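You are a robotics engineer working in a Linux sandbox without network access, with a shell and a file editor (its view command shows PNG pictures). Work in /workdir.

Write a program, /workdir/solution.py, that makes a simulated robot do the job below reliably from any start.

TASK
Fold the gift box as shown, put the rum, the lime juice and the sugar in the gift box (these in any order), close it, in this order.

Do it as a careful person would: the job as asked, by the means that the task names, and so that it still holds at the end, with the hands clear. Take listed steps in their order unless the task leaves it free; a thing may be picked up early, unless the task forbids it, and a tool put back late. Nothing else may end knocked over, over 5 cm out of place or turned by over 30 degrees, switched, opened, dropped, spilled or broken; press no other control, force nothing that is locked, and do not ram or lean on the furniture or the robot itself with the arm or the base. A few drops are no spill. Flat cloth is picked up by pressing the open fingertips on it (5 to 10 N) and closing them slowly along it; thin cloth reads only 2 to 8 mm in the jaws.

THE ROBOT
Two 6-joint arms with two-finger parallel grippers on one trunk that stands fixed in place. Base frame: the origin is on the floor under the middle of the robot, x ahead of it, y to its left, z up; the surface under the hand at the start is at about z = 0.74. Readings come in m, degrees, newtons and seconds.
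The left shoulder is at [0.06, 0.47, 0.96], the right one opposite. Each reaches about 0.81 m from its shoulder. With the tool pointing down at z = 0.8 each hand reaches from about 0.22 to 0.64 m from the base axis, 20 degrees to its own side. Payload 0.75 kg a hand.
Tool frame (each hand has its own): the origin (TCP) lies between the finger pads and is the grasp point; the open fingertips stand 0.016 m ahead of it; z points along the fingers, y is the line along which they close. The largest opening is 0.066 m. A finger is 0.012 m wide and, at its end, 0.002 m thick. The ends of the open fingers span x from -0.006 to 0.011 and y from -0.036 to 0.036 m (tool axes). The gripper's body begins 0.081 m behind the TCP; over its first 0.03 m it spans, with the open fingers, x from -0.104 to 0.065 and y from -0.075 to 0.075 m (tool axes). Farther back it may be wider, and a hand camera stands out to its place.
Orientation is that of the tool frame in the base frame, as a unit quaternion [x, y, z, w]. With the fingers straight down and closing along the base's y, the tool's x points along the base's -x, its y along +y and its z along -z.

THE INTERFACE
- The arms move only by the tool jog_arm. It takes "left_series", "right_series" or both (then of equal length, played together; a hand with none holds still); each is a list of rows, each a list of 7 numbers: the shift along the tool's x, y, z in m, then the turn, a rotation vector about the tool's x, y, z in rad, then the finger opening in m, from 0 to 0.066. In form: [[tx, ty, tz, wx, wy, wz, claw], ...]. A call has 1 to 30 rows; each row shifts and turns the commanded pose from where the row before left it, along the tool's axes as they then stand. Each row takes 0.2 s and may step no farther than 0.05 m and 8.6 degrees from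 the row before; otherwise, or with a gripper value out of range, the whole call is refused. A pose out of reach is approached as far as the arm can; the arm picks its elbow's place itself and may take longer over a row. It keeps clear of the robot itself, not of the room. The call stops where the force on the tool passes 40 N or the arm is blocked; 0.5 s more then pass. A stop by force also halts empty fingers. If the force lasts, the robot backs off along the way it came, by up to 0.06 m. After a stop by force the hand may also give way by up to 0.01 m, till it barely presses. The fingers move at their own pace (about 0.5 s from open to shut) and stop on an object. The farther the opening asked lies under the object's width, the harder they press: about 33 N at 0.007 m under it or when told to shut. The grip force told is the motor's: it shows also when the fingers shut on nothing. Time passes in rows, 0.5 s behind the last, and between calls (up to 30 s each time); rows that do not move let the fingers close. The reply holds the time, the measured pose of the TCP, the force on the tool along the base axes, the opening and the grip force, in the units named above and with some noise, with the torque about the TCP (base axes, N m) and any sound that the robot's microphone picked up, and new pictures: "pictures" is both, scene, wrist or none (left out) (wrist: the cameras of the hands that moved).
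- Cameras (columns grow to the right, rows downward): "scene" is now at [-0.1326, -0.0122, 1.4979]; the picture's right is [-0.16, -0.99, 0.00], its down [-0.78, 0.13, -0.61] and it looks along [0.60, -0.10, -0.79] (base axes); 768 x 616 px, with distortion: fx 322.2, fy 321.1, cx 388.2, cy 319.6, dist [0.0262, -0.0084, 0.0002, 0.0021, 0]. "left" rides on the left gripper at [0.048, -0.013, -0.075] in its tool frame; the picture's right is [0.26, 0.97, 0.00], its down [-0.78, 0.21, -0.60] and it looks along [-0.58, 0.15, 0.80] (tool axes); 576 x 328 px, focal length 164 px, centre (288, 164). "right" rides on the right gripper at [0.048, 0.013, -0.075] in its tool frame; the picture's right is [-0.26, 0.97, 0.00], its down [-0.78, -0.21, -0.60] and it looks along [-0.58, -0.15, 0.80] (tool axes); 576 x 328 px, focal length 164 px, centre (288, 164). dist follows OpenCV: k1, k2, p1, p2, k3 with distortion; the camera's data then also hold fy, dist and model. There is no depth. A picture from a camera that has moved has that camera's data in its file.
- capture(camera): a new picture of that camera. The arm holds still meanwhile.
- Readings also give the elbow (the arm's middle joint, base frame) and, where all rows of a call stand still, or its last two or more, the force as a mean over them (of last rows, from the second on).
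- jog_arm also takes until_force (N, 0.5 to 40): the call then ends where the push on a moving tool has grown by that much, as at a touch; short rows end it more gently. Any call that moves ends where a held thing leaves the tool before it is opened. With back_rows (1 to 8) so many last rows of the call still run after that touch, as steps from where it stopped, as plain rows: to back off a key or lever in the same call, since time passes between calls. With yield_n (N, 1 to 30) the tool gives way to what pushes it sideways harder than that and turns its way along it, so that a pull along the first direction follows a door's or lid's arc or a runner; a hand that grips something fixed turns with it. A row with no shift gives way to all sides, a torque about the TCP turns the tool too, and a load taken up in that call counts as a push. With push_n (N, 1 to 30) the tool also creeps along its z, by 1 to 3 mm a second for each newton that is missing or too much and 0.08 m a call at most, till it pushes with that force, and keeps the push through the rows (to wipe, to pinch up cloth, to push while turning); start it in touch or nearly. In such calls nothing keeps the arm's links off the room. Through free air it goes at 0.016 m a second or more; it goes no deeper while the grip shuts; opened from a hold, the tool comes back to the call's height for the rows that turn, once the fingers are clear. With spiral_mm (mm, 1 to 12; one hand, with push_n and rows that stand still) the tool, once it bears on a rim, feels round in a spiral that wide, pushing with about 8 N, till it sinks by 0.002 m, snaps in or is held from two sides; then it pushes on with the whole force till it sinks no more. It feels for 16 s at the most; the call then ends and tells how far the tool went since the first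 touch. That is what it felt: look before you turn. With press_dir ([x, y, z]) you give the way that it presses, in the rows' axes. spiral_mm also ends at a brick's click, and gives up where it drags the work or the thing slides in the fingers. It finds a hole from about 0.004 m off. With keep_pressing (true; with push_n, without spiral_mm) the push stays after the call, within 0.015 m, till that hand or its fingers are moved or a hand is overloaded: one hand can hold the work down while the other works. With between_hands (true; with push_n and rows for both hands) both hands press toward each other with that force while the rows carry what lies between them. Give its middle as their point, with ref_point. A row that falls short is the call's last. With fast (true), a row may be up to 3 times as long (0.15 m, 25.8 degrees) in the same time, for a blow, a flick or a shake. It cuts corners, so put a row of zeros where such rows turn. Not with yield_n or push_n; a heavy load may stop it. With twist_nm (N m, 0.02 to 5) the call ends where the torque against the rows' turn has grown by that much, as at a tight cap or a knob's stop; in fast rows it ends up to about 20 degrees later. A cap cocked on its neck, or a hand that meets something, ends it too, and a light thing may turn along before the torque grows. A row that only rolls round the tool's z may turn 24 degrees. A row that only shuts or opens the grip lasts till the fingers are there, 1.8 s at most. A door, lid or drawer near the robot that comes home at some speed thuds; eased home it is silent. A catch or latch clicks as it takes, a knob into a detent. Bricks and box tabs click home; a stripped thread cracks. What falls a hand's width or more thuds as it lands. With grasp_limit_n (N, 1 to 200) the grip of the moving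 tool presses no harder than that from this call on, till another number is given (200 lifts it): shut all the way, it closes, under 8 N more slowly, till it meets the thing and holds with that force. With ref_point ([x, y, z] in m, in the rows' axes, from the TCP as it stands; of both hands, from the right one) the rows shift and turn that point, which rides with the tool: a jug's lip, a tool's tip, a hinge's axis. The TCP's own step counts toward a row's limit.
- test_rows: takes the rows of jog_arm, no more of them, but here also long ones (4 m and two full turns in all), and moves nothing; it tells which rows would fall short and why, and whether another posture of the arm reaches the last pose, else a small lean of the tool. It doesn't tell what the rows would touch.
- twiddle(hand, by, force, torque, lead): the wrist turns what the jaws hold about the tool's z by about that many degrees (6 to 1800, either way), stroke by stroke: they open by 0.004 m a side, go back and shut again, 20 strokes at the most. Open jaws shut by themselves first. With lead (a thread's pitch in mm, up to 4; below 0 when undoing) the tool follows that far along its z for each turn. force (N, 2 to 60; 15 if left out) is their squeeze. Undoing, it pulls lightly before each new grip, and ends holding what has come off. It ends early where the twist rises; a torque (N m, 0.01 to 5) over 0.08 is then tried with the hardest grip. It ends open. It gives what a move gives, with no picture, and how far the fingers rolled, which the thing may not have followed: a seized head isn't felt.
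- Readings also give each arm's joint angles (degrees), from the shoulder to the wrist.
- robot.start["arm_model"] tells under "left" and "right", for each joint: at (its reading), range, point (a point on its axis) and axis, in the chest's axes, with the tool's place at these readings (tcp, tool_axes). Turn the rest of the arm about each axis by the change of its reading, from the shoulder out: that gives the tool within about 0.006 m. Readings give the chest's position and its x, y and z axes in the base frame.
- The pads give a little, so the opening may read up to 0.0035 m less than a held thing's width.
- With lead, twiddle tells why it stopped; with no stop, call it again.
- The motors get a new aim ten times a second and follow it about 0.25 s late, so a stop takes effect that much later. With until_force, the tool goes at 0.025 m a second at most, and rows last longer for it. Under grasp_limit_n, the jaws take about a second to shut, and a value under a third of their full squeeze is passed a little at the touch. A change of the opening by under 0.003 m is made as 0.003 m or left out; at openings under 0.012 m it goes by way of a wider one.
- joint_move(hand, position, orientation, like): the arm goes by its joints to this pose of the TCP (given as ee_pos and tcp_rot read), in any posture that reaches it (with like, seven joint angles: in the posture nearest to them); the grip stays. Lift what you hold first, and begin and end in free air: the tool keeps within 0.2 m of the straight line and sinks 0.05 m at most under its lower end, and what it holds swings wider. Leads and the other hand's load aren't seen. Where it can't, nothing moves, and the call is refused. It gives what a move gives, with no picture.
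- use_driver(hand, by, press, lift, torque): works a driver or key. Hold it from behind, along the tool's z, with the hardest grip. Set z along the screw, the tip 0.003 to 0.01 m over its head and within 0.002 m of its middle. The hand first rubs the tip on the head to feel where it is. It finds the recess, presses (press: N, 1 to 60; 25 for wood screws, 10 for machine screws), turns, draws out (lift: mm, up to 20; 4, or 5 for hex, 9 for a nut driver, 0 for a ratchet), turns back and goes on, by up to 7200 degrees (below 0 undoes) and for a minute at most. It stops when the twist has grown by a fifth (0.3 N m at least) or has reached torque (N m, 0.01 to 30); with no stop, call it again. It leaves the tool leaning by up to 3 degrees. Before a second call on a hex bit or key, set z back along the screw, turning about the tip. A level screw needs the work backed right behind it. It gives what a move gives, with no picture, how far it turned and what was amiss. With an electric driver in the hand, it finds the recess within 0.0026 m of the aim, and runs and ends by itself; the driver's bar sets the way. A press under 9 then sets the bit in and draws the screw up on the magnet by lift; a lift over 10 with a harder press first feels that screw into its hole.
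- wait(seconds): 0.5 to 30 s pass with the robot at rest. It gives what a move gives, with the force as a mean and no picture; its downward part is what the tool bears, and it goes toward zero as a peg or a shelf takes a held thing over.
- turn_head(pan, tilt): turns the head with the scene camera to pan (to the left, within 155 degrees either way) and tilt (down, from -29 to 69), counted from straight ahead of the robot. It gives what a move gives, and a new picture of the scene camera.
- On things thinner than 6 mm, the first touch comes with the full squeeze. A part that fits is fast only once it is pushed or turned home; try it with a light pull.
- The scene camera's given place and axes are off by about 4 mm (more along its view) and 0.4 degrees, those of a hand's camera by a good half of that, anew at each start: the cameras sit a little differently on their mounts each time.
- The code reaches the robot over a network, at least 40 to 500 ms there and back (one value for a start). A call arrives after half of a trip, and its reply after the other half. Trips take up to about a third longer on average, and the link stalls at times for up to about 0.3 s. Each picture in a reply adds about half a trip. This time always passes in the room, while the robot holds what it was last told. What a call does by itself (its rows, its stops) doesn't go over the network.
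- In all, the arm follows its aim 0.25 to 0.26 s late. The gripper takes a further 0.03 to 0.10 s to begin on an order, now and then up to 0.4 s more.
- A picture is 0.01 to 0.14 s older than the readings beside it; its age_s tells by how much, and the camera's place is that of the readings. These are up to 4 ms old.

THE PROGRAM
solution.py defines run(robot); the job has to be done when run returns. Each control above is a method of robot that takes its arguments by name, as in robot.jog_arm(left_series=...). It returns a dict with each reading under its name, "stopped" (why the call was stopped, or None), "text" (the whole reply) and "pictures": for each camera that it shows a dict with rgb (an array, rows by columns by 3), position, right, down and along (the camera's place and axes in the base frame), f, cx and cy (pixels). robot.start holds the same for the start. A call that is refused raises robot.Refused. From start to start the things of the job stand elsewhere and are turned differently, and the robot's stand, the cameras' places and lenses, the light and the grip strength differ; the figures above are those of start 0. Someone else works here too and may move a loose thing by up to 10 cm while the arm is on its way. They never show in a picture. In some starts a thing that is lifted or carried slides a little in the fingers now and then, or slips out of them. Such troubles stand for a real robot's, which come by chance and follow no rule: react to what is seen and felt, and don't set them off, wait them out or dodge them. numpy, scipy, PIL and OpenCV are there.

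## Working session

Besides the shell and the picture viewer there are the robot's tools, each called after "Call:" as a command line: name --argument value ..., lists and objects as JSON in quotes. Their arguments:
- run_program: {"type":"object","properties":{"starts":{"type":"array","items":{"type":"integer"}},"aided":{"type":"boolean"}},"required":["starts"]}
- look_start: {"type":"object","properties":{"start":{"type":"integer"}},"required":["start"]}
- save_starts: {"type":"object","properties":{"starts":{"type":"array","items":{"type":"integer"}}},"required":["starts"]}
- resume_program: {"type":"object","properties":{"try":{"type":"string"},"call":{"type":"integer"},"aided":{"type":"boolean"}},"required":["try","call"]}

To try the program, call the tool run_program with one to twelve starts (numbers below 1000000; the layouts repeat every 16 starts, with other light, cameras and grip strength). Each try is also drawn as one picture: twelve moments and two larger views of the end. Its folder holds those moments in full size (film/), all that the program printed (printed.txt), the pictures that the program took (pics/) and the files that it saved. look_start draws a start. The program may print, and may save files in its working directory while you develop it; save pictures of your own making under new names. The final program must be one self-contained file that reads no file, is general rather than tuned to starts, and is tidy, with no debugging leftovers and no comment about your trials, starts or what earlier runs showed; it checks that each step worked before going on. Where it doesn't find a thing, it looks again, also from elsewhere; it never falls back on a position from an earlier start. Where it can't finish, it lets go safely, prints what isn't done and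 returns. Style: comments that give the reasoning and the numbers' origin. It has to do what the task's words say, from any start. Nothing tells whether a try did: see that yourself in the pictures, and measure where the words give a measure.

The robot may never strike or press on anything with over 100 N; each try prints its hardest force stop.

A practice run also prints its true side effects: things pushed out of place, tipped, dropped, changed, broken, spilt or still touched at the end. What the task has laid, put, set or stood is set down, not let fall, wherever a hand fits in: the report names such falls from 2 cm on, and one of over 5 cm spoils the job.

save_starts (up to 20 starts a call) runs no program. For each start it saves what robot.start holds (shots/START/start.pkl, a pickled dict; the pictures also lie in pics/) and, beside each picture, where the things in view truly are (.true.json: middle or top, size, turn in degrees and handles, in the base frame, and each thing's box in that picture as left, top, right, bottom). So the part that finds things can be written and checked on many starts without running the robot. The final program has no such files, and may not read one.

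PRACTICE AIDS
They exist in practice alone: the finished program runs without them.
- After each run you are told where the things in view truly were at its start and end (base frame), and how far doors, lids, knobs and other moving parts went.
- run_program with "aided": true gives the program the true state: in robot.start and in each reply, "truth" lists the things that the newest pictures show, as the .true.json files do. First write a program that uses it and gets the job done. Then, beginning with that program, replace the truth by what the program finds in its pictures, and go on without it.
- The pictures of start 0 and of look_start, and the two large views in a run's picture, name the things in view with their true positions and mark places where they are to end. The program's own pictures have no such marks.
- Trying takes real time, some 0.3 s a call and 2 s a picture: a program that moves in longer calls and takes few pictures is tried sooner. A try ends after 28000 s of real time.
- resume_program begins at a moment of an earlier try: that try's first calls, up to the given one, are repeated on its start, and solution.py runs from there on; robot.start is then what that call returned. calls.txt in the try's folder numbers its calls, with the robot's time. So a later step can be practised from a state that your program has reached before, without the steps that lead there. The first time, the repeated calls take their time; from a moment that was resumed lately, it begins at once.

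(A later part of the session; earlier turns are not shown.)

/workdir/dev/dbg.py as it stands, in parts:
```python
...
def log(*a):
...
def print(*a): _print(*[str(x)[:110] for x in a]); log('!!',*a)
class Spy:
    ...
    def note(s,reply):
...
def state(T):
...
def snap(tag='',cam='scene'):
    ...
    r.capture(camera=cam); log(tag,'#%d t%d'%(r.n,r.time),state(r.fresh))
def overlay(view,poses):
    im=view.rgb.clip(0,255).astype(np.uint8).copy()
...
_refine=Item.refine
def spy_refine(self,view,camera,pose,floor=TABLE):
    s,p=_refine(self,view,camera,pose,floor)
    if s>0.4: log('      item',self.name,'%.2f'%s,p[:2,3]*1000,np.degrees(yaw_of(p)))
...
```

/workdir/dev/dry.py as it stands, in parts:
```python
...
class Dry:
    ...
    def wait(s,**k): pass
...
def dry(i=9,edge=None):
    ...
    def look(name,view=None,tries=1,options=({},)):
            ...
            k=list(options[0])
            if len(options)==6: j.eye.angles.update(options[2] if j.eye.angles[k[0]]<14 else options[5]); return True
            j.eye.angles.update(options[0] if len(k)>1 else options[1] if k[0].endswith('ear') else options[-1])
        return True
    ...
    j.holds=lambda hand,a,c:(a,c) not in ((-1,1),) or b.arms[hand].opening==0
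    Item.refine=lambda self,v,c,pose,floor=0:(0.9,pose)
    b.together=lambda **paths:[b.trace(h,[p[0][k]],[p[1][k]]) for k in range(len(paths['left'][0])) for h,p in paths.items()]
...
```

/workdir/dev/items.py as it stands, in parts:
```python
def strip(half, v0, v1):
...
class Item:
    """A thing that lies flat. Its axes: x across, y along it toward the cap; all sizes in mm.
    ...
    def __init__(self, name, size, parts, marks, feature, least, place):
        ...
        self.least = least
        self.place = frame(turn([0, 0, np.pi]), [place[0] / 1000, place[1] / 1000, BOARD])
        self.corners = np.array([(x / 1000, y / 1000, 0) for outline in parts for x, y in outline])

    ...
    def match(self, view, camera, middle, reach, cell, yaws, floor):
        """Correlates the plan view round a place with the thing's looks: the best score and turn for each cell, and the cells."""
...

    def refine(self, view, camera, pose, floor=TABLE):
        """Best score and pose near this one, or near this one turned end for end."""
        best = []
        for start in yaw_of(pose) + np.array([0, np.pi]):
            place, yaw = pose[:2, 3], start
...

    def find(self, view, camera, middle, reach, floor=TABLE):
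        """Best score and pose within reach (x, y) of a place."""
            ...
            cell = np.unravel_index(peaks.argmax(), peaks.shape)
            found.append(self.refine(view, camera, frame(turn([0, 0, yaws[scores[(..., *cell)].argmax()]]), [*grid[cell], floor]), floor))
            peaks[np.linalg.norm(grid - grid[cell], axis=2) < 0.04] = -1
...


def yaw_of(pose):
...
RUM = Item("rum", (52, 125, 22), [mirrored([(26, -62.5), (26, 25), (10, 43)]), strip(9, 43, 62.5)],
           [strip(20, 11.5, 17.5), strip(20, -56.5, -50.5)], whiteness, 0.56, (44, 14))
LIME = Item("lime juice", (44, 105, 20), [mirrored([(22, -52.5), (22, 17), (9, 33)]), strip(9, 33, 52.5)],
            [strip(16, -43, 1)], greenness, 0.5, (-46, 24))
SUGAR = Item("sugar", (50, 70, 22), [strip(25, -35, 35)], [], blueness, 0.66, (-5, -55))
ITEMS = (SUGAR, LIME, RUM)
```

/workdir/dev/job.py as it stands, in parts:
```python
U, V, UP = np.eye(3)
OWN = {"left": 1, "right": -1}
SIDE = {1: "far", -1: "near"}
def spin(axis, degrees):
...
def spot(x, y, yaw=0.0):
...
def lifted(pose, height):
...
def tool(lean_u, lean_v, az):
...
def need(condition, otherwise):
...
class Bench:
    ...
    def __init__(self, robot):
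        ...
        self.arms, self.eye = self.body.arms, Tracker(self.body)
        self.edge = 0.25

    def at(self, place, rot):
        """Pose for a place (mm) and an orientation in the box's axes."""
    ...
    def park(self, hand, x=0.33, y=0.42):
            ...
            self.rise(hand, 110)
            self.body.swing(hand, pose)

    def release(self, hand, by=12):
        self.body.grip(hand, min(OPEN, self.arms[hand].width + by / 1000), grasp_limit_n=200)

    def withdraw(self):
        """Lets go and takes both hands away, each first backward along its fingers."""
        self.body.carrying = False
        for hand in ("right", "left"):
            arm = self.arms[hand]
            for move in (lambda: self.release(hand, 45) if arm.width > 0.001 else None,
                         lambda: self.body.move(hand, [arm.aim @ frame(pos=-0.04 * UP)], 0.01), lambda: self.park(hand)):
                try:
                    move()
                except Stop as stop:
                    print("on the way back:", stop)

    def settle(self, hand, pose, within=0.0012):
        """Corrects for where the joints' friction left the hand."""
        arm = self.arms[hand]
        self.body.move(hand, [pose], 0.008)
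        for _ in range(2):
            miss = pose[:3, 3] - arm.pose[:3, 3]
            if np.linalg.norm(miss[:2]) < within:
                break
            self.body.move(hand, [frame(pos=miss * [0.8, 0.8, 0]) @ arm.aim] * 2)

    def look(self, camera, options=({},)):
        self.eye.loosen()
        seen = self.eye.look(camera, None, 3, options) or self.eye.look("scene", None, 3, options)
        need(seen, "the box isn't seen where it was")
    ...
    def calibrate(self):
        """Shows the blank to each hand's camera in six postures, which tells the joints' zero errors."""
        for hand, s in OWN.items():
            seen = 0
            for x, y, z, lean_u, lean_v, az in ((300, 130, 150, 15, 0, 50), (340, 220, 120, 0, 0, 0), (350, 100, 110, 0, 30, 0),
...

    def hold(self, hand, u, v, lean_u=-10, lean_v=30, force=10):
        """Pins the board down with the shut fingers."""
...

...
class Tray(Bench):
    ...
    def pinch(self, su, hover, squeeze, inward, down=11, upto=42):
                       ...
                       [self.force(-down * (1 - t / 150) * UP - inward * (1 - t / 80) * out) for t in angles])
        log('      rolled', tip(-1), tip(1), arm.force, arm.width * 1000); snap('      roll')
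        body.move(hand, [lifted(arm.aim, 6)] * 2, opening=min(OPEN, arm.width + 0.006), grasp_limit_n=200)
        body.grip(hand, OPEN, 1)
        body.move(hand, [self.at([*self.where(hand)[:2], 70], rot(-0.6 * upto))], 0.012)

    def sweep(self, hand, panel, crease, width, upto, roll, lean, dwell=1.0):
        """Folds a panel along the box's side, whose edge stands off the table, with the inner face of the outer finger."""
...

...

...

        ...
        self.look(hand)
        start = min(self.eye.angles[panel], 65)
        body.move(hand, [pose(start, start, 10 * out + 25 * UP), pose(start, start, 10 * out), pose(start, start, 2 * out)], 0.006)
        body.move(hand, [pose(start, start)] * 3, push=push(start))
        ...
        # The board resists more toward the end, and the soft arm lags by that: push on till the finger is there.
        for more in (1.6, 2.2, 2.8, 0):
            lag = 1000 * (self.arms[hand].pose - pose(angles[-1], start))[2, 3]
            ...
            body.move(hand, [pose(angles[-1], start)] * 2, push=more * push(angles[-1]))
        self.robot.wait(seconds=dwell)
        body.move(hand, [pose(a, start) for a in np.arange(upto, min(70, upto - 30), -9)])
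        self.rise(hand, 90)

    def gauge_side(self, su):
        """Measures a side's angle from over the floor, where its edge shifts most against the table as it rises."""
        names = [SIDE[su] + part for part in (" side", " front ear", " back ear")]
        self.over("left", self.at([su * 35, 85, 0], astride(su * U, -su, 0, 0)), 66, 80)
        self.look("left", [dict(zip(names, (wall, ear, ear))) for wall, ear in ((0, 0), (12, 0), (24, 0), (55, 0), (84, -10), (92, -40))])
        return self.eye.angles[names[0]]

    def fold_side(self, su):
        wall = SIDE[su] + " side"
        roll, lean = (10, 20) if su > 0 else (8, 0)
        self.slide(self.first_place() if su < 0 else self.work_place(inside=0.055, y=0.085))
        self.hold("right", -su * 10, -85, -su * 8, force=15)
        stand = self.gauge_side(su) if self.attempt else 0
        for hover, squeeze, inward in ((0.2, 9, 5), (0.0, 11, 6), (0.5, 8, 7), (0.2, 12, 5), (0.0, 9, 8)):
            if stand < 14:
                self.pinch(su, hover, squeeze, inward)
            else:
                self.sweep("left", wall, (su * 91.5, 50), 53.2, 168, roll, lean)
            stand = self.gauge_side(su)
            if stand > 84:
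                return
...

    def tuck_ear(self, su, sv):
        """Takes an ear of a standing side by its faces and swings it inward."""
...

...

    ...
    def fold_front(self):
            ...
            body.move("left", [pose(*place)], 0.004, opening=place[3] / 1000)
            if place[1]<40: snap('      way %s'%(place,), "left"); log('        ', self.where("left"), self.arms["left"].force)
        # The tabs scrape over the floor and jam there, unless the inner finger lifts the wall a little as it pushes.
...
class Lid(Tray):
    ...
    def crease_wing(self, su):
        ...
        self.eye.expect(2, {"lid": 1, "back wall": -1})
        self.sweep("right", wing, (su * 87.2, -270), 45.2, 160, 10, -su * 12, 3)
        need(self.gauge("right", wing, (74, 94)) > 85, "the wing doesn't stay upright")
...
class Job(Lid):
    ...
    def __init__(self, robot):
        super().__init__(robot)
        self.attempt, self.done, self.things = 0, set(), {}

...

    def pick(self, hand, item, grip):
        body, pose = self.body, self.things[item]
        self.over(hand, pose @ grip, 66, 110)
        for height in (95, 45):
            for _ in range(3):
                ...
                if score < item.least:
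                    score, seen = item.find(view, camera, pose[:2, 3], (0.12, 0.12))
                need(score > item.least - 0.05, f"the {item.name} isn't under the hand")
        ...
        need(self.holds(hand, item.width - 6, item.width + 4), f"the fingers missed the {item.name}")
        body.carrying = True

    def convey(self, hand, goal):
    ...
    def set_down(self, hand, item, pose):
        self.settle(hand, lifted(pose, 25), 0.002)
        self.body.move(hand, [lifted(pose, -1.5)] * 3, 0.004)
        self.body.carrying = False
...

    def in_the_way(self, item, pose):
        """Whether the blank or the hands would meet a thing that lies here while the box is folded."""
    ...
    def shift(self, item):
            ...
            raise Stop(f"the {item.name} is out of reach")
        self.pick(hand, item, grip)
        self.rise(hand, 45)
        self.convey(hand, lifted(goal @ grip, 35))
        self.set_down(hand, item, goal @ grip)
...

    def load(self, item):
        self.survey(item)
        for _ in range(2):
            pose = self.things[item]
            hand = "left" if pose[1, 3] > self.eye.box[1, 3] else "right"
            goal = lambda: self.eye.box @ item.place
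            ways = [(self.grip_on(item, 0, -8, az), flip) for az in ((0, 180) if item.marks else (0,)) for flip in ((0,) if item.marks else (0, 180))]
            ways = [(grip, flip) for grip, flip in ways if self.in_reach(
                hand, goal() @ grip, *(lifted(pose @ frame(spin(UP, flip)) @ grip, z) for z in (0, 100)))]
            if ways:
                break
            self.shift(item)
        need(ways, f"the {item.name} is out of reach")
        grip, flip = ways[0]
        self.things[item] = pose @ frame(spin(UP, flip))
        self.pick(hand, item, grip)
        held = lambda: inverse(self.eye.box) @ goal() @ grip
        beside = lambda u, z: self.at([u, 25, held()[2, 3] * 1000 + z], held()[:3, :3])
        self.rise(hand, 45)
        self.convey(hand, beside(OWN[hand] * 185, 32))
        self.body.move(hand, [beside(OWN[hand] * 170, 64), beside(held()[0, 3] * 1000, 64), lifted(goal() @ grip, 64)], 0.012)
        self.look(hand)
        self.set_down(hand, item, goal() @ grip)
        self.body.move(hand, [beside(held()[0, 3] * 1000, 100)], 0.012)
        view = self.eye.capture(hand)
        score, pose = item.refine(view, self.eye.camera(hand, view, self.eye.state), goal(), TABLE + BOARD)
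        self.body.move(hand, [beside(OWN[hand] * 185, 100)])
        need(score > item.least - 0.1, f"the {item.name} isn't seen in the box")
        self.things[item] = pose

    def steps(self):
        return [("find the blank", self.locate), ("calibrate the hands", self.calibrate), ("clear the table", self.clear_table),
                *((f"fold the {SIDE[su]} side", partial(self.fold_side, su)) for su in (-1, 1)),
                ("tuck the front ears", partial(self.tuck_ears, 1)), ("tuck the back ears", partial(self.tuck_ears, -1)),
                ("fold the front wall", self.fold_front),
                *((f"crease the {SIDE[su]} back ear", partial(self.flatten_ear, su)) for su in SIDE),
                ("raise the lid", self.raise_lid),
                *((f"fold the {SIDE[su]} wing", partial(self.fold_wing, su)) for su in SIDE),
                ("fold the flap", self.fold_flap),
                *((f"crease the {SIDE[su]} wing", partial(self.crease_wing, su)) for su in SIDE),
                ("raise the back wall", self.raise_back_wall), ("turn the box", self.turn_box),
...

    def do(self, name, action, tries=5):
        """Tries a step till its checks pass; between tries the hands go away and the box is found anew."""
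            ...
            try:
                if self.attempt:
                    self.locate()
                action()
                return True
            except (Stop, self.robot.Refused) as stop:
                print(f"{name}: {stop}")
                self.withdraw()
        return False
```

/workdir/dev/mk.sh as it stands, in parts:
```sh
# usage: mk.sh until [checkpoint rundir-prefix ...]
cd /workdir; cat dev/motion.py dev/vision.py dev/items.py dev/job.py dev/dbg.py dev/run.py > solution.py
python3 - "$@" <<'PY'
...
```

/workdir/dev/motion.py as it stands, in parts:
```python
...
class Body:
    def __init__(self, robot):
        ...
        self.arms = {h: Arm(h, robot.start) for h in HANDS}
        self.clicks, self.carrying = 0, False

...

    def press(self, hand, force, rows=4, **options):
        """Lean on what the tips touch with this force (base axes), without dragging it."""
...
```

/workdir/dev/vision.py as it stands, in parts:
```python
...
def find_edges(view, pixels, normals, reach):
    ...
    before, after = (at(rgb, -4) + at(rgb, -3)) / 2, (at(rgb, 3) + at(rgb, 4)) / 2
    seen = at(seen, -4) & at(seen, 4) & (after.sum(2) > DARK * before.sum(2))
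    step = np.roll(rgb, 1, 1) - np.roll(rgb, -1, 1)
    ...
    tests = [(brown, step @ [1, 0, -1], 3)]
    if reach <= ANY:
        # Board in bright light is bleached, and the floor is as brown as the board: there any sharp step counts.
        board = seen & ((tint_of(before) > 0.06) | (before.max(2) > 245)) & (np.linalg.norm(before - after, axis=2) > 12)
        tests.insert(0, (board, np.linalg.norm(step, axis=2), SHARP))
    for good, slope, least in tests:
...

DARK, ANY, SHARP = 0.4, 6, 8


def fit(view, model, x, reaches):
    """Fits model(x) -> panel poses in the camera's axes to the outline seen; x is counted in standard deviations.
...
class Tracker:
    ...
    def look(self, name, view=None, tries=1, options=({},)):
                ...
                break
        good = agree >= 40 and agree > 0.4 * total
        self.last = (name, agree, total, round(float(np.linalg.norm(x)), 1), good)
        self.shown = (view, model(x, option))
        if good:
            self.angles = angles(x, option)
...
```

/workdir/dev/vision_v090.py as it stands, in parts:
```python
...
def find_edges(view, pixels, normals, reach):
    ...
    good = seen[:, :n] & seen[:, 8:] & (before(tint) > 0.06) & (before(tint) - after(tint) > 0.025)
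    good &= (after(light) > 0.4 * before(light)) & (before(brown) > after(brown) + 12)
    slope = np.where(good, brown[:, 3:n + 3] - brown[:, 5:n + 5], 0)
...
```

```bash
cd /workdir; cat > /tmp/lay.py <<'EOF'
import numpy as np,itertools
from scipy.optimize import minimize
m=lambda o:np.array(o+[(-u,v) for u,v in reversed(o)],float)
st=lambda h,a,b:m([(h,a),(h,b)])
IT={'rum':([m([(26,-62.5),(26,25),(10,43)]),st(9,43,62.5)],26,-10),'lime':([m([(22,-52.5),(22,17),(9,33)]),st(9,33,52.5)],22,-10),'sugar':([st(25,-35,35)],25,0)}
D=np.array([[np.cos(a),np.sin(a)] for a in np.radians(np.arange(0,360,3))])
def sep(a,b): return ((b@D.T).min(0)-(a@D.T).max(0)).max()
def put(p,x): c,s=np.cos(np.radians(x[2])),np.sin(np.radians(x[2])); return p@np.array([[c,s],[-s,c]])+x[:2]
def clear(X,order,detail=False):
    X=X.reshape(3,3); P={n:[put(p,x) for p in IT[n][0]] for n,x in zip(IT,X)}; c={}
    for n,x in zip(IT,X):
        a=np.vstack(P[n]); c[n+' walls']=min(85.7-abs(a[:,0]).max(),85-a[:,1].max(),(a[:,1]+84+np.clip(abs(a[:,0])-33,0,60)*0.15+8*(abs(a[:,0])<28)).min())
        w,g=IT[n][1:]; top=put(st(w+18.5,g-16,g+10),x); c[n+' finger wall']=3+min(90-abs(top[:,0]).max(),88-top[:,1].max(),top[:,1].min()+85)
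        low=put(st(w+9,g-11,g+11),x)
        for o in order[:order.index(n)]: c[n+' finger '+o]=2+min(sep(low,q) for q in P[o])
    for a,b in itertools.combinations(IT,2): c[a+' '+b]=min(sep(p,q) for p in P[a] for q in P[b])
    return c if detail else np.array(list(c.values()))
print({k:round(v,1) for k,v in clear(np.array([44,14,180,-46,24,180,-5,-55,180.]),['sugar','lime','rum'],1).items()})
rng=np.random.default_rng(0); res=[]
for yaws in itertools.product((180,90),(0,90,180,270),(0,90)):
  for t in range(10):
    order=list(rng.permutation(list(IT))); x0=np.c_[rng.uniform(-45,45,(3,2)),yaws].ravel()
    r=minimize(lambda z:-z[-1],np.r_[x0,-30],constraints={'type':'ineq','fun':lambda z:clear(z[:9],order)-z[-1]},method='SLSQP',options=dict(maxiter=40,eps=0.05))
    res.append((clear(r.x[:9],order).min(),r.x[:9].round(),order))
for r in sorted(res,key=lambda r:-r[0])[:12]: print(round(r[0],1),r[1],[str(x) for x in r[2]])
EOF
timeout 500 python3 /tmp/lay.py
```

```text
{'rum walls': np.float64(8.5), 'rum finger wall': np.float64(4.5), 'rum finger sugar': np.float64(35.0), 'rum finger lime': np.float64(35.0), 'lime walls': np.float64(8.5), 'lime finger wall': np.float64(6.5), 'lime finger sugar': np.float64(45.0), 'sugar walls': np.float64(-6.0), 'sugar finger wall': np.float64(23.0), 'rum lime': np.float64(42.0), 'rum sugar': np.float64(4.4), 'lime sugar': np.float64(7.0)}
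9.7 [ 40.   8. 194. -20. -39. 255. -40.  40.  -0.] ['rum', 'lime', 'sugar']
9.6 [  9.  38.  77. -43. -23.   8.  33. -34.  87.] ['sugar', 'lime', 'rum']
9.5 [ 40.   8. 195. -20. -39. 258. -39.  39.   3.] ['rum', 'sugar', 'lime']
9.1 [ 13. -34.  93. -41.  20. 148.  40.  40.  -2.] ['rum', 'sugar', 'lime']
8.7 [ 14. -35.  90. -47.  19. 156.  38.  33.  87.] ['rum', 'sugar', 'lime']
8.7 [ 10. -36. 105. -45.  20. 168.  33.  37.  99.] ['lime', 'sugar', 'rum']
8.6 [ 41.   7. 192. -27. -31.  59. -41.  38.  91.] ['lime', 'sugar', 'rum']
8.2 [-41.   5. 162.  20. -40. 106.  40.  41.  -1.] ['sugar', 'lime', 'rum']
7.6 [ 12. -37. 101. -45.  22. 172.  35.  40.   7.] ['lime', 'rum', 'sugar']
7.1 [-16. -29.  67.  45.  20. 207. -41.  38.  94.] ['lime', 'sugar', 'rum']
6.8 [-43.  11. 166.  29. -46. 239.  33.  37.  -1.] ['rum', 'sugar', 'lime']
6.5 [-23. -28.  55.  39.  26.  21. -29.  40.  81.] ['sugar', 'lime', 'rum']
```

```bash
cd /workdir; python3 - <<'EOF'
src=open('/tmp/lay.py').read().split("rng=np")[0].replace("(a[:,1]+84+np.clip(abs(a[:,0])-33,0,60)*0.15+8*(abs(a[:,0])<28)).min()","(a[:,1]+(97 if n=='sugar' else 84)).min()")
exec(src)
for order in (['sugar','lime','rum'],['rum','lime','sugar']):
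 for x0 in ([44,14,185,-46,24,175,-5,-55,180.],[44,14,195,-40,24,160,-5,-55,190.]):
  r=minimize(lambda z:-z[-1],np.r_[x0,0],constraints={'type':'ineq','fun':lambda z:clear(z[:9],order)-z[-1]},method='SLSQP',options=dict(maxiter=80,eps=0.05))
  print(r.x.round(1),{k:round(float(v),1) for k,v in clear(r.x[:9],order,1).items()})
for x in ([44,14,192,-44,22,168,-6,-53,180.],[44,12,192,-44,22,170,-7,-54,180.],[45,12,190,-45,22,170,-7,-54,180.]): print(x,{k:round(float(v),1) for k,v in clear(np.array(x,float),['sugar','lime','rum'],1).items()})
EOF
```

```text
{'rum walls': np.float64(8.5), 'rum finger wall': np.float64(4.5), 'rum finger sugar': np.float64(35.0), 'rum finger lime': np.float64(35.0), 'lime walls': np.float64(8.5), 'lime finger wall': np.float64(6.5), 'lime finger sugar': np.float64(45.0), 'sugar walls': np.float64(7.0), 'sugar finger wall': np.float64(23.0), 'rum lime': np.float64(42.0), 'rum sugar': np.float64(4.4), 'lime sugar': np.float64(7.0)}
[ 39.9  13.7 180.3 -47.4  19.5 156.  -16.4 -53.4 180.    8.6] {'rum walls': 8.6, 'rum finger wall': 8.6, 'rum finger sugar': 32.9, 'rum finger lime': 21.5, 'lime walls': 8.6, 'lime finger wall': 8.6, 'lime finger sugar': 26.3, 'sugar walls': 8.6, 'sugar finger wall': 24.6, 'rum lime': 19.4, 'rum sugar': 8.6, 'lime sugar': 8.6}
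[ 40.9   9.1 194.2 -45.5  19.4 162.1  -6.2 -47.8 195.    8.9] {'rum walls': 8.9, 'rum finger wall': 8.9, 'rum finger sugar': 9.3, 'rum finger lime': 24.6, 'lime walls': 8.9, 'lime finger wall': 8.9, 'lime finger sugar': 24.3, 'sugar walls': 8.9, 'sugar finger wall': 19.3, 'rum lime': 8.9, 'rum sugar': 8.9, 'lime sugar': 8.9}
[ 39.9  13.7 180.3 -47.4  19.5 155.9 -16.4 -53.4 180.    8.6] {'rum walls': 8.6, 'rum finger wall': 8.6, 'lime walls': 8.6, 'lime finger wall': 8.6, 'lime finger rum': 26.0, 'sugar walls': 8.6, 'sugar finger wall': 24.6, 'sugar finger rum': 15.5, 'sugar finger lime': 16.5, 'rum lime': 19.4, 'rum sugar': 8.6, 'lime sugar': 8.6}
[ 40.3   9.5 191.2 -46.9  19.  155.9  -9.4 -48.6 191.7   9.1] {'rum walls': 9.1, 'rum finger wall': 9.1, 'lime walls': 9.1, 'lime finger wall': 9.1, 'lime finger rum': 21.6, 'sugar walls': 9.1, 'sugar finger wall': 20.8, 'sugar finger rum': 9.1, 'sugar finger lime': 21.5, 'rum lime': 9.1, 'rum sugar': 9.1, 'lime sugar': 9.1}
[44, 14, 192, -44, 22, 168, -6, -53, 180.0] {'rum walls': 4.5, 'rum finger wall': 5.5, 'rum finger sugar': 25.7, 'rum finger lime': 27.2, 'lime walls': 7.1, 'lime finger wall': 9.4, 'lime finger sugar': 34.6, 'sugar walls': 9.0, 'sugar finger wall': 25.0, 'rum lime': 17.2, 'rum sugar': 5.2, 'lime sugar': 11.5}
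[44, 12, 192, -44, 22, 170, -7, -54, 180.0] {'rum walls': 6.5, 'rum finger wall': 5.5, 'rum finger sugar': 24.7, 'rum finger lime': 27.4, 'lime walls': 7.5, 'lime finger wall': 9.1, 'lime finger sugar': 36.6, 'sugar walls': 8.0, 'sugar finger wall': 24.0, 'rum lime': 18.9, 'rum sugar': 5.9, 'lime sugar': 9.8}
[45, 12, 190, -45, 22, 170, -7, -54, 180.0] {'rum walls': 6.9, 'rum finger wall': 4.2, 'rum finger sugar': 25.9, 'rum finger lime': 29.6, 'lime walls': 7.5, 'lime finger wall': 8.1, 'lime finger sugar': 36.6, 'sugar walls': 8.0, 'sugar finger wall': 24.0, 'rum lime': 22.8, 'rum sugar': 6.0, 'lime sugar': 10.8}
```

```bash
cd /workdir; cat > /tmp/held.py <<'EOF'
import sys; sys.argv=sys.argv[:1]
exec(open('/workdir/dev/replay.py').read())
Item.refine=_refine
for run in ('090_start3','090_start4','090_start6','090_start7','090_start8','090_start10'):
  d='/workdir/runs/'+run; L=pickle.load(open(d+'/looks.pkl','rb'))
  pics=sorted(glob.glob(d+'/pics/*.png'),key=lambda f:int(f.split('/')[-1].split('_')[0]))
  calls=[int(l.split()[0]) for l in open(d+'/calls.txt') if 'capture' in l or 'turn_head' in l]; n=min(len(pics),len(calls)); F=dict(zip(calls[-n:],pics[-n:]))
  for r in L:
    for it in ITEMS:
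      if r['name']!='scene' and it.name in r['T'] and r['T'][it.name]['centre'][2]>0.79:
        r['file']=F[r['n']]; t,view=tracker(r); h=r['name']; ok=t.look(h,view,3); arm=t.body.arms[h]; arm.error=t.state[JOINTS[h]]
        T=r['T'][it.name]; true=spot(*T['centre'][:2],T['yaw']); true[2,3]=T['centre'][2]-it.height/2000
        held=min((arm.pose@inverse(Job.grip_on(it,0,-8,az)) for az in (0,180)),key=lambda p:abs(p[2,2]-1))
        s,seen=it.refine(view,t.camera(h,view,t.state),held,held[2,3])
        f=lambda p:(lambda e:'%s %.1f'%(e[:3,3]*1000,(np.degrees(yaw_of(e))+90)%180-90))(inverse(frame(true[:3,:3]*(1 if it.marks else 1),true[:3,3]))@p)
        _print(run,it.name,t.last[1:3],'%.2f'%s,'blind',f(held),'seen',f(seen),'flip' if gap(seen,held)[1]>90 else '')
EOF
python3 /tmp/held.py
```

```text
090_start3 sugar (105, 123) 0.74 blind [ 2.2 -0.1  0.5] 0.3 seen [5.  8.  0.5] -1.2 
090_start3 lime juice (54, 69) 0.71 blind [-2.   4.3 -0.7] 0.6 seen [-3.   3.3 -0.7] -0.9 
090_start3 rum (44, 78) 0.73 blind [-3.3  2.4 -1.5] -0.6 seen [-2.2  1.4 -1.5] -0.6 
090_start4 sugar (100, 123) 0.72 blind [-0.7 12.3  2.1] -0.5 seen [-1.6  9.3  2.1] 4.5 
090_start4 lime juice (56, 73) 0.68 blind [-0.5 -3.6  0.1] -0.8 seen [ 0.5 -1.6  0.1] 1.2 
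090_start4 rum (74, 82) 0.60 blind [ 1.6 -2.1  1.2] 0.6 seen [-0.4 -1.1  1.2] -0.9 
090_start6 sugar (112, 127) 0.72 blind [-3.6  6.7  3.1] -2.6 seen [-3.5  8.7  3.1] 8.9 
090_start6 lime juice (42, 66) 0.63 blind [2.6 0.7 1.5] 0.7 seen [ 2.6 -1.3  1.5] 0.7 
090_start6 rum (43, 80) 0.53 blind [ 0.6 -3.1  2.7] -0.7 seen [ 1.6 -3.1  2.7] -0.7 
090_start7 sugar (115, 126) 0.75 blind [ 0.1 -0.5 -1.4] 0.2 seen [-2.9 -4.5 -1.4] 1.7 
090_start7 lime juice (52, 69) 0.67 blind [-0.2  2.3 -4.4] 0.2 seen [-2.2 -0.7 -4.4] 0.2 
090_start7 rum (35, 76) 0.59 blind [ 0.2 -4.2 -4. ] 0.2 seen [ 1.2 -2.2 -4. ] -1.3 
090_start8 sugar (117, 126) 0.72 blind [-1.1  0.4 -1.1] -0.8 seen [-0.9  6.4 -1.1] 6.2 
090_start8 lime juice (52, 69) 0.70 blind [ 1.2  0.8 -1.6] -0.9 seen [ 1.2  0.8 -1.6] -0.9 
090_start8 rum (41, 73) 0.66 blind [0.6 0.2 0.2] -0.4 seen [-0.4  0.2  0.2] -0.4 
090_start10 sugar (95, 129) 0.75 blind [-4.2 -2.4  1.9] 1.1 seen [-5.2 -1.4  1.9] 1.6 
090_start10 lime juice (49, 69) 0.68 blind [3.4 6.4 2.7] -0.4 seen [4.4 6.4 2.7] -0.4 
090_start10 rum (42, 82) 0.66 blind [ 2.3  8.1 -0.9] -0.1 seen [ 3.3  6.1 -0.9] -0.1 
```

```bash
cd /workdir; python3 - <<'EOF'
import glob,re,numpy as np
for f in sorted(glob.glob('runs/0[789]*/log.txt')):
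    step=-1; last={}; out=[]
    for l in open(f):
        m=re.match(r'== (\d+)',l)
        if m: step=int(m[1])
        for n,x,y,z,yaw in re.findall(r'(box|rum|lime|sugar)\((-?\d+) (-?\d+) (-?\d+) y(-?\d+)',l):
            p=np.array([int(x),int(y)])
            if n in last and np.linalg.norm(p-last[n][0])>15 and int(z)<760 and last[n][1]<760 and 'set_down' not in l and (n!='box' and step<21 or step<3): out.append('%s step%d %s y%d [%s]'%(n,step,p-last[n][0],int(yaw)-last[n][2],l.strip()[:22]))
            last[n]=(p,int(z),int(yaw))
    if out: print(f.split('/')[1],out)
EOF
```

```text
080_start5 ['lime step2 [ 58 -30] y3 [after pick right lime ]']
090_start10 ['rum step20 [-6 54] y1 [FAILED #774 t1427 rum(]']
090_start3 ['lime step2 [ 42 -84] y-2 [after pick right lime ]']
090_start6 ['lime step2 [-75 -14] y6 [after pick right lime ]']
090_start7 ['rum step2 [52 26] y-3 [after pick left rum #7]']
092_start1 ['rum step2 [ 9 93] y0 [end #92 t155 rum(410 4]', 'lime step2 [  -3 -142] y0 [end #92 t155 rum(410 4]', 'sugar step2 [ 20 -45] y1 [end #92 t155 rum(410 4]', 'box step2 [ 83 -17] y-10 [look #106 scene 350 35]', 'box step2 [-34   9] y2 [look #417 scene 280 35]']
092_start10 ['lime step2 [  21 -168] y1 [end #77 t133 lime(534 ]', 'sugar step2 [ 26 -56] y0 [end #77 t133 lime(534 ]', 'box step2 [-20  33] y17 [look #91 scene 352 355]', 'box step2 [-30   5] y4 [look #418 scene 284 35]']
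092_start11 ['sugar step2 [  7 -32] y4 [end #60 t116 sugar(410]', 'box step2 [50  0] y16 [look #74 scene 349 350]', 'box step2 [-27   3] y4 [look #398 scene 280 35]']
092_start12 ['rum step2 [-71  47] y-2 [end #90 t184 rum(527 4]', 'lime step2 [ -11 -113] y-2 [end #90 t184 rum(527 4]', 'sugar step2 [ 25 -50] y2 [end #90 t184 rum(527 4]', 'box step2 [32 34] y25 [look #104 scene 349 35]', 'box step2 [-37   5] y4 [look #421 scene 276 35]']
092_start13 ['rum step2 [57 30] y2 [FAILED #79 t136 rum(43]', 'lime step2 [  31 -130] y0 [FAILED #79 t136 rum(43]', 'sugar step2 [ 35 -44] y-1 [FAILED #79 t136 rum(43]', 'rum step2 [-2 35] y-2 [end #110 t182 rum(433 ]', 'box step2 [-33   7] y5 [look #459 scene 274 35]']
092_start14 ['rum step2 [20 59] y-1 [end #97 t178 rum(324 4]', 'lime step2 [ -15 -124] y2 [end #97 t178 rum(324 4]', 'sugar step2 [ -2 -87] y1 [end #97 t178 rum(324 4]', 'box step2 [ 63 -22] y-23 [look #111 scene 350 35]', 'box step2 [-37   6] y1 [look #408 scene 281 35]']
092_start15 ['rum step2 [-12 116] y-1 [end #80 t177 rum(532 4]', 'lime step2 [ 80 -44] y31 [end #80 t177 rum(532 4]', 'box step2 [ 2 58] y21 [look #94 scene 342 350]', 'box step2 [-45  10] y4 [look #396 scene 273 35]']
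092_start2 ['rum step2 [-9 18] y-1 [end #92 t181 rum(452 4]', 'lime step2 [ -5 -54] y-2 [end #92 t181 rum(452 4]', 'sugar step2 [ -7 -84] y0 [end #92 t181 rum(452 4]', 'box step2 [-44  24] y-9 [look #106 scene 295 30]', 'box step2 [-73  13] y2 [look #471 scene 308 33]']
092_start3 ['lime step2 [-14 -97] y2 [end #77 t168 lime(532 ]', 'sugar step2 [   2 -241] y1 [end #77 t168 lime(532 ]', 'box step2 [ -1 -94] y-9 [look #91 scene 340 350]', 'box step2 [-49   6] y3 [look #442 scene 276 34]']
092_start4 ['lime step2 [ -15 -160] y-3 [end #76 t144 lime(534 ]', 'sugar step2 [ -12 -139] y-1 [end #76 t144 lime(534 ]', 'box step2 [ 48 -44] y-18 [look #90 scene 346 351]', 'box step2 [-45  13] y3 [look #411 scene 274 35]']
092_start6 ['rum step2 [  0 152] y0 [end #134 t230 rum(446 ]', 'lime step2 [ 36 -79] y-1 [end #134 t230 rum(446 ]', 'sugar step2 [-12 -35] y-1 [end #134 t230 rum(446 ]', 'box step2 [ 88 150] y17 [look #148 scene 348 34]', 'box step2 [-43  14] y2 [look #480 scene 282 35]']
092_start7 ['rum step2 [-13  45] y0 [end #76 t150 rum(412 4]', 'sugar step2 [  19 -119] y0 [end #76 t150 rum(412 4]', 'box step2 [-36 -47] y15 [look #90 scene 330 352]', 'box step2 [-54   7] y9 [look #430 scene 252 34]']
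```

```bash
cd /workdir; cp dev/job.py dev/job_v092.py; python3 - <<'EOF'
import re
def edit(f,pairs):
    s=open(f).read()
    for a,b in pairs:
        assert s.count(a)==1,(f,s.count(a),a[:70]); s=s.replace(a,b)
    open(f,'w').write(s)
def between(f,a,b):
    s=open(f).read(); i=s.index(a); return s[i:s.index(b,i)]
edit('dev/motion.py',[('''    def press(self, hand, force''','''    def anchor(self, hand):
        """Rows are relative, and one that falls short shifts all later ones; a joint move names the pose outright."""
        arm, like = self.arms[hand], np.zeros(7)
        pose, before, like[MOVING] = arm.command @ inverse(TO_TIP), arm.q, np.degrees(arm.q)
        try:
            self.take(self.robot.joint_move(hand=hand, position=pose[:3, 3].tolist(), like=like.tolist(),
                                            orientation=Rotation.from_matrix(pose[:3, :3]).as_quat().tolist()))
        except self.robot.Refused:
            return
        arm.friction[:, 0] -= arm.q - before

    def press(self, hand, force''')])
edit('dev/vision.py',[('DARK * before','0.4 * before'),('reach <= ANY','reach <= 6'),('axis=2), SHARP))','axis=2), 8))'),('\n\nDARK, ANY, SHARP = 0.4, 6, 8\n',''),
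  ('good = agree >= 40 and agree > 0.4 * total','good = agree >= 30 and agree > 0.42 * total'),
  ('        self.last = (name, agree, total, round(float(np.linalg.norm(x)), 1), good)\n        self.shown = (view, model(x, option))\n',
   '        note(self, (name, agree, total, round(float(np.linalg.norm(x)), 1), good), (view, model(x, option)))\n')])
edit('dev/dbg.py',[('def overlay(','def note(eye,last,shown): eye.last,eye.shown=last,shown\ndef overlay('),
  ('def spy_refine(self,view,camera,pose,floor=TABLE):\n    s,p=_refine(self,view,camera,pose,floor)','def spy_refine(self,view,camera,pose):\n    s,p=_refine(self,view,camera,pose)')])
edit('dev/items.py',[('frame(turn([0, 0, np.pi]), [place[0]','frame(turn([0, 0, np.radians(place[2])]), [place[0]'),
  ('def refine(self, view, camera, pose, floor=TABLE):','def refine(self, view, camera, pose):'),('        best = []\n','        best, floor = [], pose[2, 3]\n'),
  ('[*grid[cell], floor]), floor))','[*grid[cell], floor])))'),('(44, 14))','(43, 14, 180))'),('(-46, 24))','(-46, 22, 168))'),('(-5, -55))','(-9, -54, 180))')])
J='dev/job.py'
edit(J,[('''            self.body.swing(hand, pose)

''','''            self.body.swing(hand, pose)
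            self.body.anchor(hand)

'''),
(between(J,'        for hand, s in OWN.items():\n            seen = 0','    def hold(self'),'''        if self.attempt:
            self.eye = Tracker(self.body)
            self.locate()
        before = self.eye.box
        for hand, s in OWN.items():
            seen = 0
            for i, (x, y, z, lean_u, lean_v, az) in enumerate(2 * (
                    (300, 130, 150, 15, 0, 50), (340, 220, 120, 0, 0, 0), (350, 100, 110, 0, 30, 0),
                    (400, 130, 110, -25, 10, 80), (430, 180, 100, 0, 10, 20), (330, 40, 100, -10, 35, -20))):
                if i >= 6 and seen >= 5:
                    break
                self.body.swing(hand, frame(tool(lean_u, s * lean_v, 90 + s * (az - 90)), [x / 1000, s * y / 1000, TABLE + z / 1000]), OPEN)
                seen += self.eye.look(hand, tries=6)
            self.park(hand)
            need(seen >= 4, f"the {hand} camera doesn't show the blank")
        view = self.eye.capture("scene")
        need(self.eye.look("scene", view) and gap(before, self.eye.box)[0] < 0.025, "the blank was moved meanwhile")
        self.edge = table_edge(view, self.eye.camera("scene", view, self.eye.state))

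'''),
("        self.edge = 0.25\n","        self.edge, self.attempt = 0.25, 0\n"),
("self.attempt, self.done, self.things = 0, set(), {}","self.done, self.things = set(), {}"),
("        log('      rolled', tip(-1), tip(1), arm.force, arm.width * 1000); snap('      roll')\n","        log('      rolled', tip(-1), tip(1), arm.force, arm.width * 1000)\n        lifted_ = self.holds(hand, 42, 65)\n".replace('lifted_','held')),
("rot(-0.6 * upto))], 0.012)\n","rot(-0.6 * upto))], 0.012)\n        return held\n"),
("def sweep(self, hand, panel, crease, width, upto, roll, lean, dwell=1.0):","def sweep(self, hand, crease, width, start, upto, roll, lean, dwell=1.0):"),
("        start = min(self.eye.angles[panel], 65)\n",""),
(between(J,"        for more in (1.6, 2.2, 2.8, 0):","        self.robot.wait(seconds=dwell)"),'''        lag = lambda: 1000 * (self.arms[hand].pose - pose(angles[-1], start))[2, 3]
        first = lag()
        for more in (1.6, 2.2, 2.8):
            snap('      swept')
            log('        lag', lag(), self.where(hand), self.arms[hand].force)
            if lag() < 3.5 or self.arms[hand].force[2] > 24:
                break
            body.move(hand, [pose(angles[-1], start)] * 2, push=more * push(angles[-1]))
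'''),
(between(J,"        self.rise(hand, 90)\n\n    def gauge_side","    def tuck_ear(self"),'''        self.rise(hand, 90)
        return first

    def fold_side(self, su):
        wall, *ears = (SIDE[su] + part for part in (" side", " front ear", " back ear"))
        standing = {wall: 92} | dict.fromkeys(ears, -40)
        if self.attempt:
            self.look("scene", [standing, *({wall: angle} | dict.fromkeys(ears, 0) for angle in (10, 55))])
        self.slide(self.first_place() if su < 0 else self.work_place(inside=0.055, y=0.085))
        self.hold("right", -su * 10, -85, -su * 8, force=15)
        for recipe in [None] * bool(self.attempt) + [(0.2, 9, 5), (0.0, 11, 6), (0.5, 8, 7), (0.2, 12, 5), (0.0, 9, 8)]:
            if recipe:
                held = self.pinch(su, *recipe)
                self.eye.expect(6, {wall: 20 if held else 4})
                if not held:
                    continue
            if self.sweep("left", (su * 91.5, 50), 53.2, 17, 168, *((10, 20) if su > 0 else (8, 0))) > -1.5:
                self.eye.expect(5, standing)
                return
        raise Stop("the side doesn't come up")

'''),
('self.sweep("right", wing, (su * 87.2, -270), 45.2, 160, 10, -su * 12, 3)','self.sweep("right", (su * 87.2, -270), 45.2, min(self.eye.angles[wing], 65), 160, 10, -su * 12, 3)'),
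# things
("    def pick(self, hand, item, grip):\n        body, pose = self.body, self.things[item]\n        self.over(hand, pose @ grip, 66, 110)\n",
 "    def pick(self, hand, item, grip, opening=66):\n        body, pose = self.body, self.things[item]\n        self.over(hand, pose @ grip, opening, 110)\n"),
("item.find(view, camera, pose[:2, 3], (0.12, 0.12))","item.find(view, camera, pose[:2, 3], (0.12, 0.12), pose[2, 3])"),
("        body.carrying = True\n","        grip = frame(grip[:3, :3], [0, *(inverse(pose) @ self.arms[hand].pose)[1:3, 3]])\n        body.carrying = hand, item, pose @ grip\n        return grip\n"),
(between(J,"        self.settle(hand, lifted(pose, 25), 0.002)\n        self.body.move(hand, [lifted(pose, -1.5)]","    def in_the_way"),'''        arm = self.arms[hand]
        for height in (26, 8):
            self.settle(hand, lifted(pose, height), 0.002)
        self.body.move(hand, [frame(pos=(pose[2, 3] - arm.pose[2, 3] - 0.0015) * UP) @ arm.aim] * 3, 0.004)
        need(self.holds(hand, item.width - 6, item.width + 4), f"the {item.name} slipped from the fingers")
        self.body.carrying = None
        self.body.grip(hand, item.width / 1000 + 0.007, 4, grasp_limit_n=200)
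        self.body.move(hand, [lifted(pose, 25), lifted(pose, 75)], 0.008)

    def put_back(self):
        """A thing that is still in the fingers after a failure goes back to where it was taken from."""
        if self.body.carrying:
            hand, item, pose = self.body.carrying
            if self.holds(hand, item.width - 6, item.width + 4):
                self.body.move(hand, [self.arms[hand].aim] * 2)
                if gap(self.arms[hand].pose, pose)[0] > 0.06:
                    self.rise(hand, 80)
                    self.convey(hand, lifted(pose, 66))
                self.set_down(hand, item, pose)

'''),
("        self.pick(hand, item, grip)\n        self.rise(hand, 45)\n        self.convey(hand, lifted(goal @ grip, 35))","        grip = self.pick(hand, item, grip)\n        self.rise(hand, 45)\n        self.convey(hand, lifted(goal @ grip, 35))"),
(between(J,"    def load(self, item):","    def steps(self)"),'''    def load(self, item):
        self.survey(item)
        inside = np.abs((inverse(self.eye.box) @ self.things[item])[:2, 3]).max() < 0.1
        goal = lambda: self.eye.box @ item.place
        for _ in range(2):
            pose = lifted(self.things[item], 3 * inside)
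            hand = "left" if pose[1, 3] > self.eye.box[1, 3] else "right"
            ways = [(self.grip_on(item, 0, -8, az), flip) for az in ((0, 180) if item.marks else (0,)) for flip in ((0,) if item.marks else (0, 180))]
            ways = [(grip, flip) for grip, flip in ways if self.in_reach(
                hand, goal() @ grip, *(lifted(pose @ frame(spin(UP, flip)) @ grip, z) for z in (0, 100)))]
            if ways or inside:
                break
            self.shift(item)
        need(ways, f"the {item.name} is out of reach")
        grip, flip = min(ways, key=lambda way: inside * gap(pose @ frame(spin(UP, way[1])), goal())[1])
        self.things[item] = pose @ frame(spin(UP, flip))
        grip = self.pick(hand, item, grip, item.width + 11 if inside else 66)
        held = item.place @ grip
        beside = lambda u, z: self.at([u, 25, held[2, 3] * 1000 + z], held[:3, :3])
        if inside:
            self.rise(hand, 78)
            self.convey(hand, lifted(goal() @ grip, 64))
        else:
            self.rise(hand, 45)
            self.convey(hand, beside(OWN[hand] * 185, 32))
            self.body.move(hand, [beside(OWN[hand] * 170, 64), beside(held[0, 3] * 1000, 64), lifted(goal() @ grip, 64)], 0.012)
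        self.look(hand)
        self.set_down(hand, item, goal() @ grip)
        self.body.move(hand, [beside(held[0, 3] * 1000, 100)], 0.012)
        self.eye.loosen()
        view = self.eye.capture(hand)
        self.eye.look(hand, view)
        score, pose = item.refine(view, self.eye.camera(hand, view, self.eye.state), goal())
        self.body.move(hand, [beside(OWN[hand] * 185, 100)])
        need(score > item.least - 0.1, f"the {item.name} isn't seen in the box")
        log('      placed', apply(inverse(self.eye.box), pose[:3, 3]) * 1000, np.abs(apply(inverse(self.eye.box) @ pose, item.corners)).max(0) * 1000)
        u, v, _ = apply(inverse(self.eye.box) @ pose, item.corners).T * 1000
        need(np.abs(u).max() < 85 and v.max() < 85 and v.min() > -100, f"the {item.name} lies where the lid has to go")
        self.things[item] = pose

'''),
("                self.withdraw()\n        return False","                self.retreat()\n        return False"),
("    def do(self, name, action, tries=5):",'''    def retreat(self):
        try:
            self.put_back()
        except (Stop, self.robot.Refused) as stop:
            print("putting back:", stop)
        self.withdraw()

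    def do(self, name, action, tries=6):'''),
("        self.body.carrying = False\n        for hand","        self.body.carrying = None\n        for hand"),
("                except Stop as stop:\n                    print(\"on the way","                except (Stop, self.robot.Refused) as stop:\n                    print(\"on the way"),
])
edit('dev/motion.py',[("self.clicks, self.carrying = 0, False","self.clicks, self.carrying = 0, None")])
# debugging calls on lines of their own
s=open(J).read(); out=[]
for l in s.split('\n'):
    m=re.match(r'(\s*)(.*?); ((snap|log)\(.*)$',l)
    if m and not re.match(r'(if .*: )?(snap|log)\(',m[2]): out+= [m[1]+m[2],m[1]+m[3]]
    else: out.append(l)
s='\n'.join(out).replace("            if place[1]<40: snap('      way %s'%(place,), \"left\"); log(","            snap('      way %s'%(place,), \"left\") if place[1]<40 else 0; log(")
open(J,'w').write(s)
edit('dev/dry.py',[("            if len(options)==6: j.eye.angles.update(options[2] if j.eye.angles[k[0]]<14 else options[5]); return True\n",""),
 ("    Item.refine=lambda self,v,c,pose,floor=0:(0.9,pose)","    Item.refine=lambda self,v,c,pose:(0.9,pose); b.anchor=lambda h:None; sw=j.sweep; j.sweep=lambda *a:sw(*a)+5")])
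EOF
grep -n "snap(\|log(" dev/job.py | grep -v "^[0-9]*: *\(snap\|log\)(" ; python3 dev/dry.py 9 2 | cut -c1-170 | grep -v "^crease\|^fold the \(far\|near\) wing\|^tuck"; sh dev/mk.sh 21; echo "TRIES=3" >> solution.py
```

```text
start 9
clear the table            hands 631 table 97 plate 48 -card -332 straight 121 J5 25 limit 38 
fold the near side         hands 61 table 29 plate 15 -card -485 straight 76 J5 31 limit 20[hold:166/fold_side:311] 
fold the far side          hands 35 table 29 plate 82 -card -522 straight 64 J5 20 limit 17[touch:234/pinch:242] 
fold the front wall        hands 57 table 39 plate 22 -card -467 straight 73 J5 22 limit 26 
raise the lid              hands 125 table 67 plate 74 -card -419 straight 72 J5 32 limit 37 
fold the flap              hands 221 table 93 plate 127 -card -406 straight 102 J5 39 limit 38 
raise the back wall        hands 132 table 43 plate 83 -card -432 straight 95 J5 28 limit 33 
turn the box               hands 281 table 102 plate 17 -card -402 straight 64 J5 46 limit 20[carry:205/turn_box:796] lid -11[carry:205/turn_box:796] 
put in the sugar           hands 306 table 91 plate 31 -card -401 straight 59 J5 19 limit 17[set_down:729/load:832] lid 26 
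put in the lime juice      hands 335 table 89 plate 28 -card -690 straight 32 J5 39 limit 6[pick:707/load:821] lid 58 
put in the rum             hands 300 table 82 plate 38 -card -690 straight 35 J5 38 limit 7[pick:707/shift:774] lid 72 
close the box              hands 77 table 46 plate 17 -card -425 straight 66 J5 31 limit 20[take_front:196/carry:202] lid 1[close:630] 
['s', 'r']
start 2
clear the table            hands 631 table 95 plate 116 -card -531 straight 91 J5 30 limit 33 
fold the near side         hands 61 table 29 plate 44 -card -518 straight 67 J5 30 limit 16[hold:166/fold_side:311] 
fold the far side          hands 35 table 29 plate 78 -card -522 straight 64 J5 20 limit 17[touch:234/pinch:242] 
fold the front wall        hands 57 table 39 plate 44 -card -491 straight 72 J5 22 limit 22 
raise the lid              hands 125 table 67 plate 98 -card -443 straight 67 J5 34 limit 34 
fold the flap              hands 221 table 93 plate 151 -card -430 straight 98 J5 41 limit 35 
raise the back wall        hands 132 table 43 plate 83 -card -456 straight 90 J5 31 limit 31 
turn the box               hands 280 table 102 plate 41 -card -426 straight 60 J5 48 limit 18[carry:205/turn_box:796] lid -11[carry:205/turn_box:796] 
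put in the sugar           hands 306 table 91 plate 60 -card -435 straight 52 J5 39 limit 13[set_down:729/load:832] lid 26 
put in the lime juice      hands 335 table 89 plate 48 -card -524 straight 78 J5 40 limit 27 lid 74 
put in the rum             hands 301 table 91 plate 59 -card -522 straight 68 J5 42 limit 22[set_down:729/load:832] lid 72 
close the box              hands 77 table 46 plate 41 -card -449 straight 61 J5 33 limit 18[take_front:196/carry:202] lid 1[close:630] 
['s', 'l', 'r']
```

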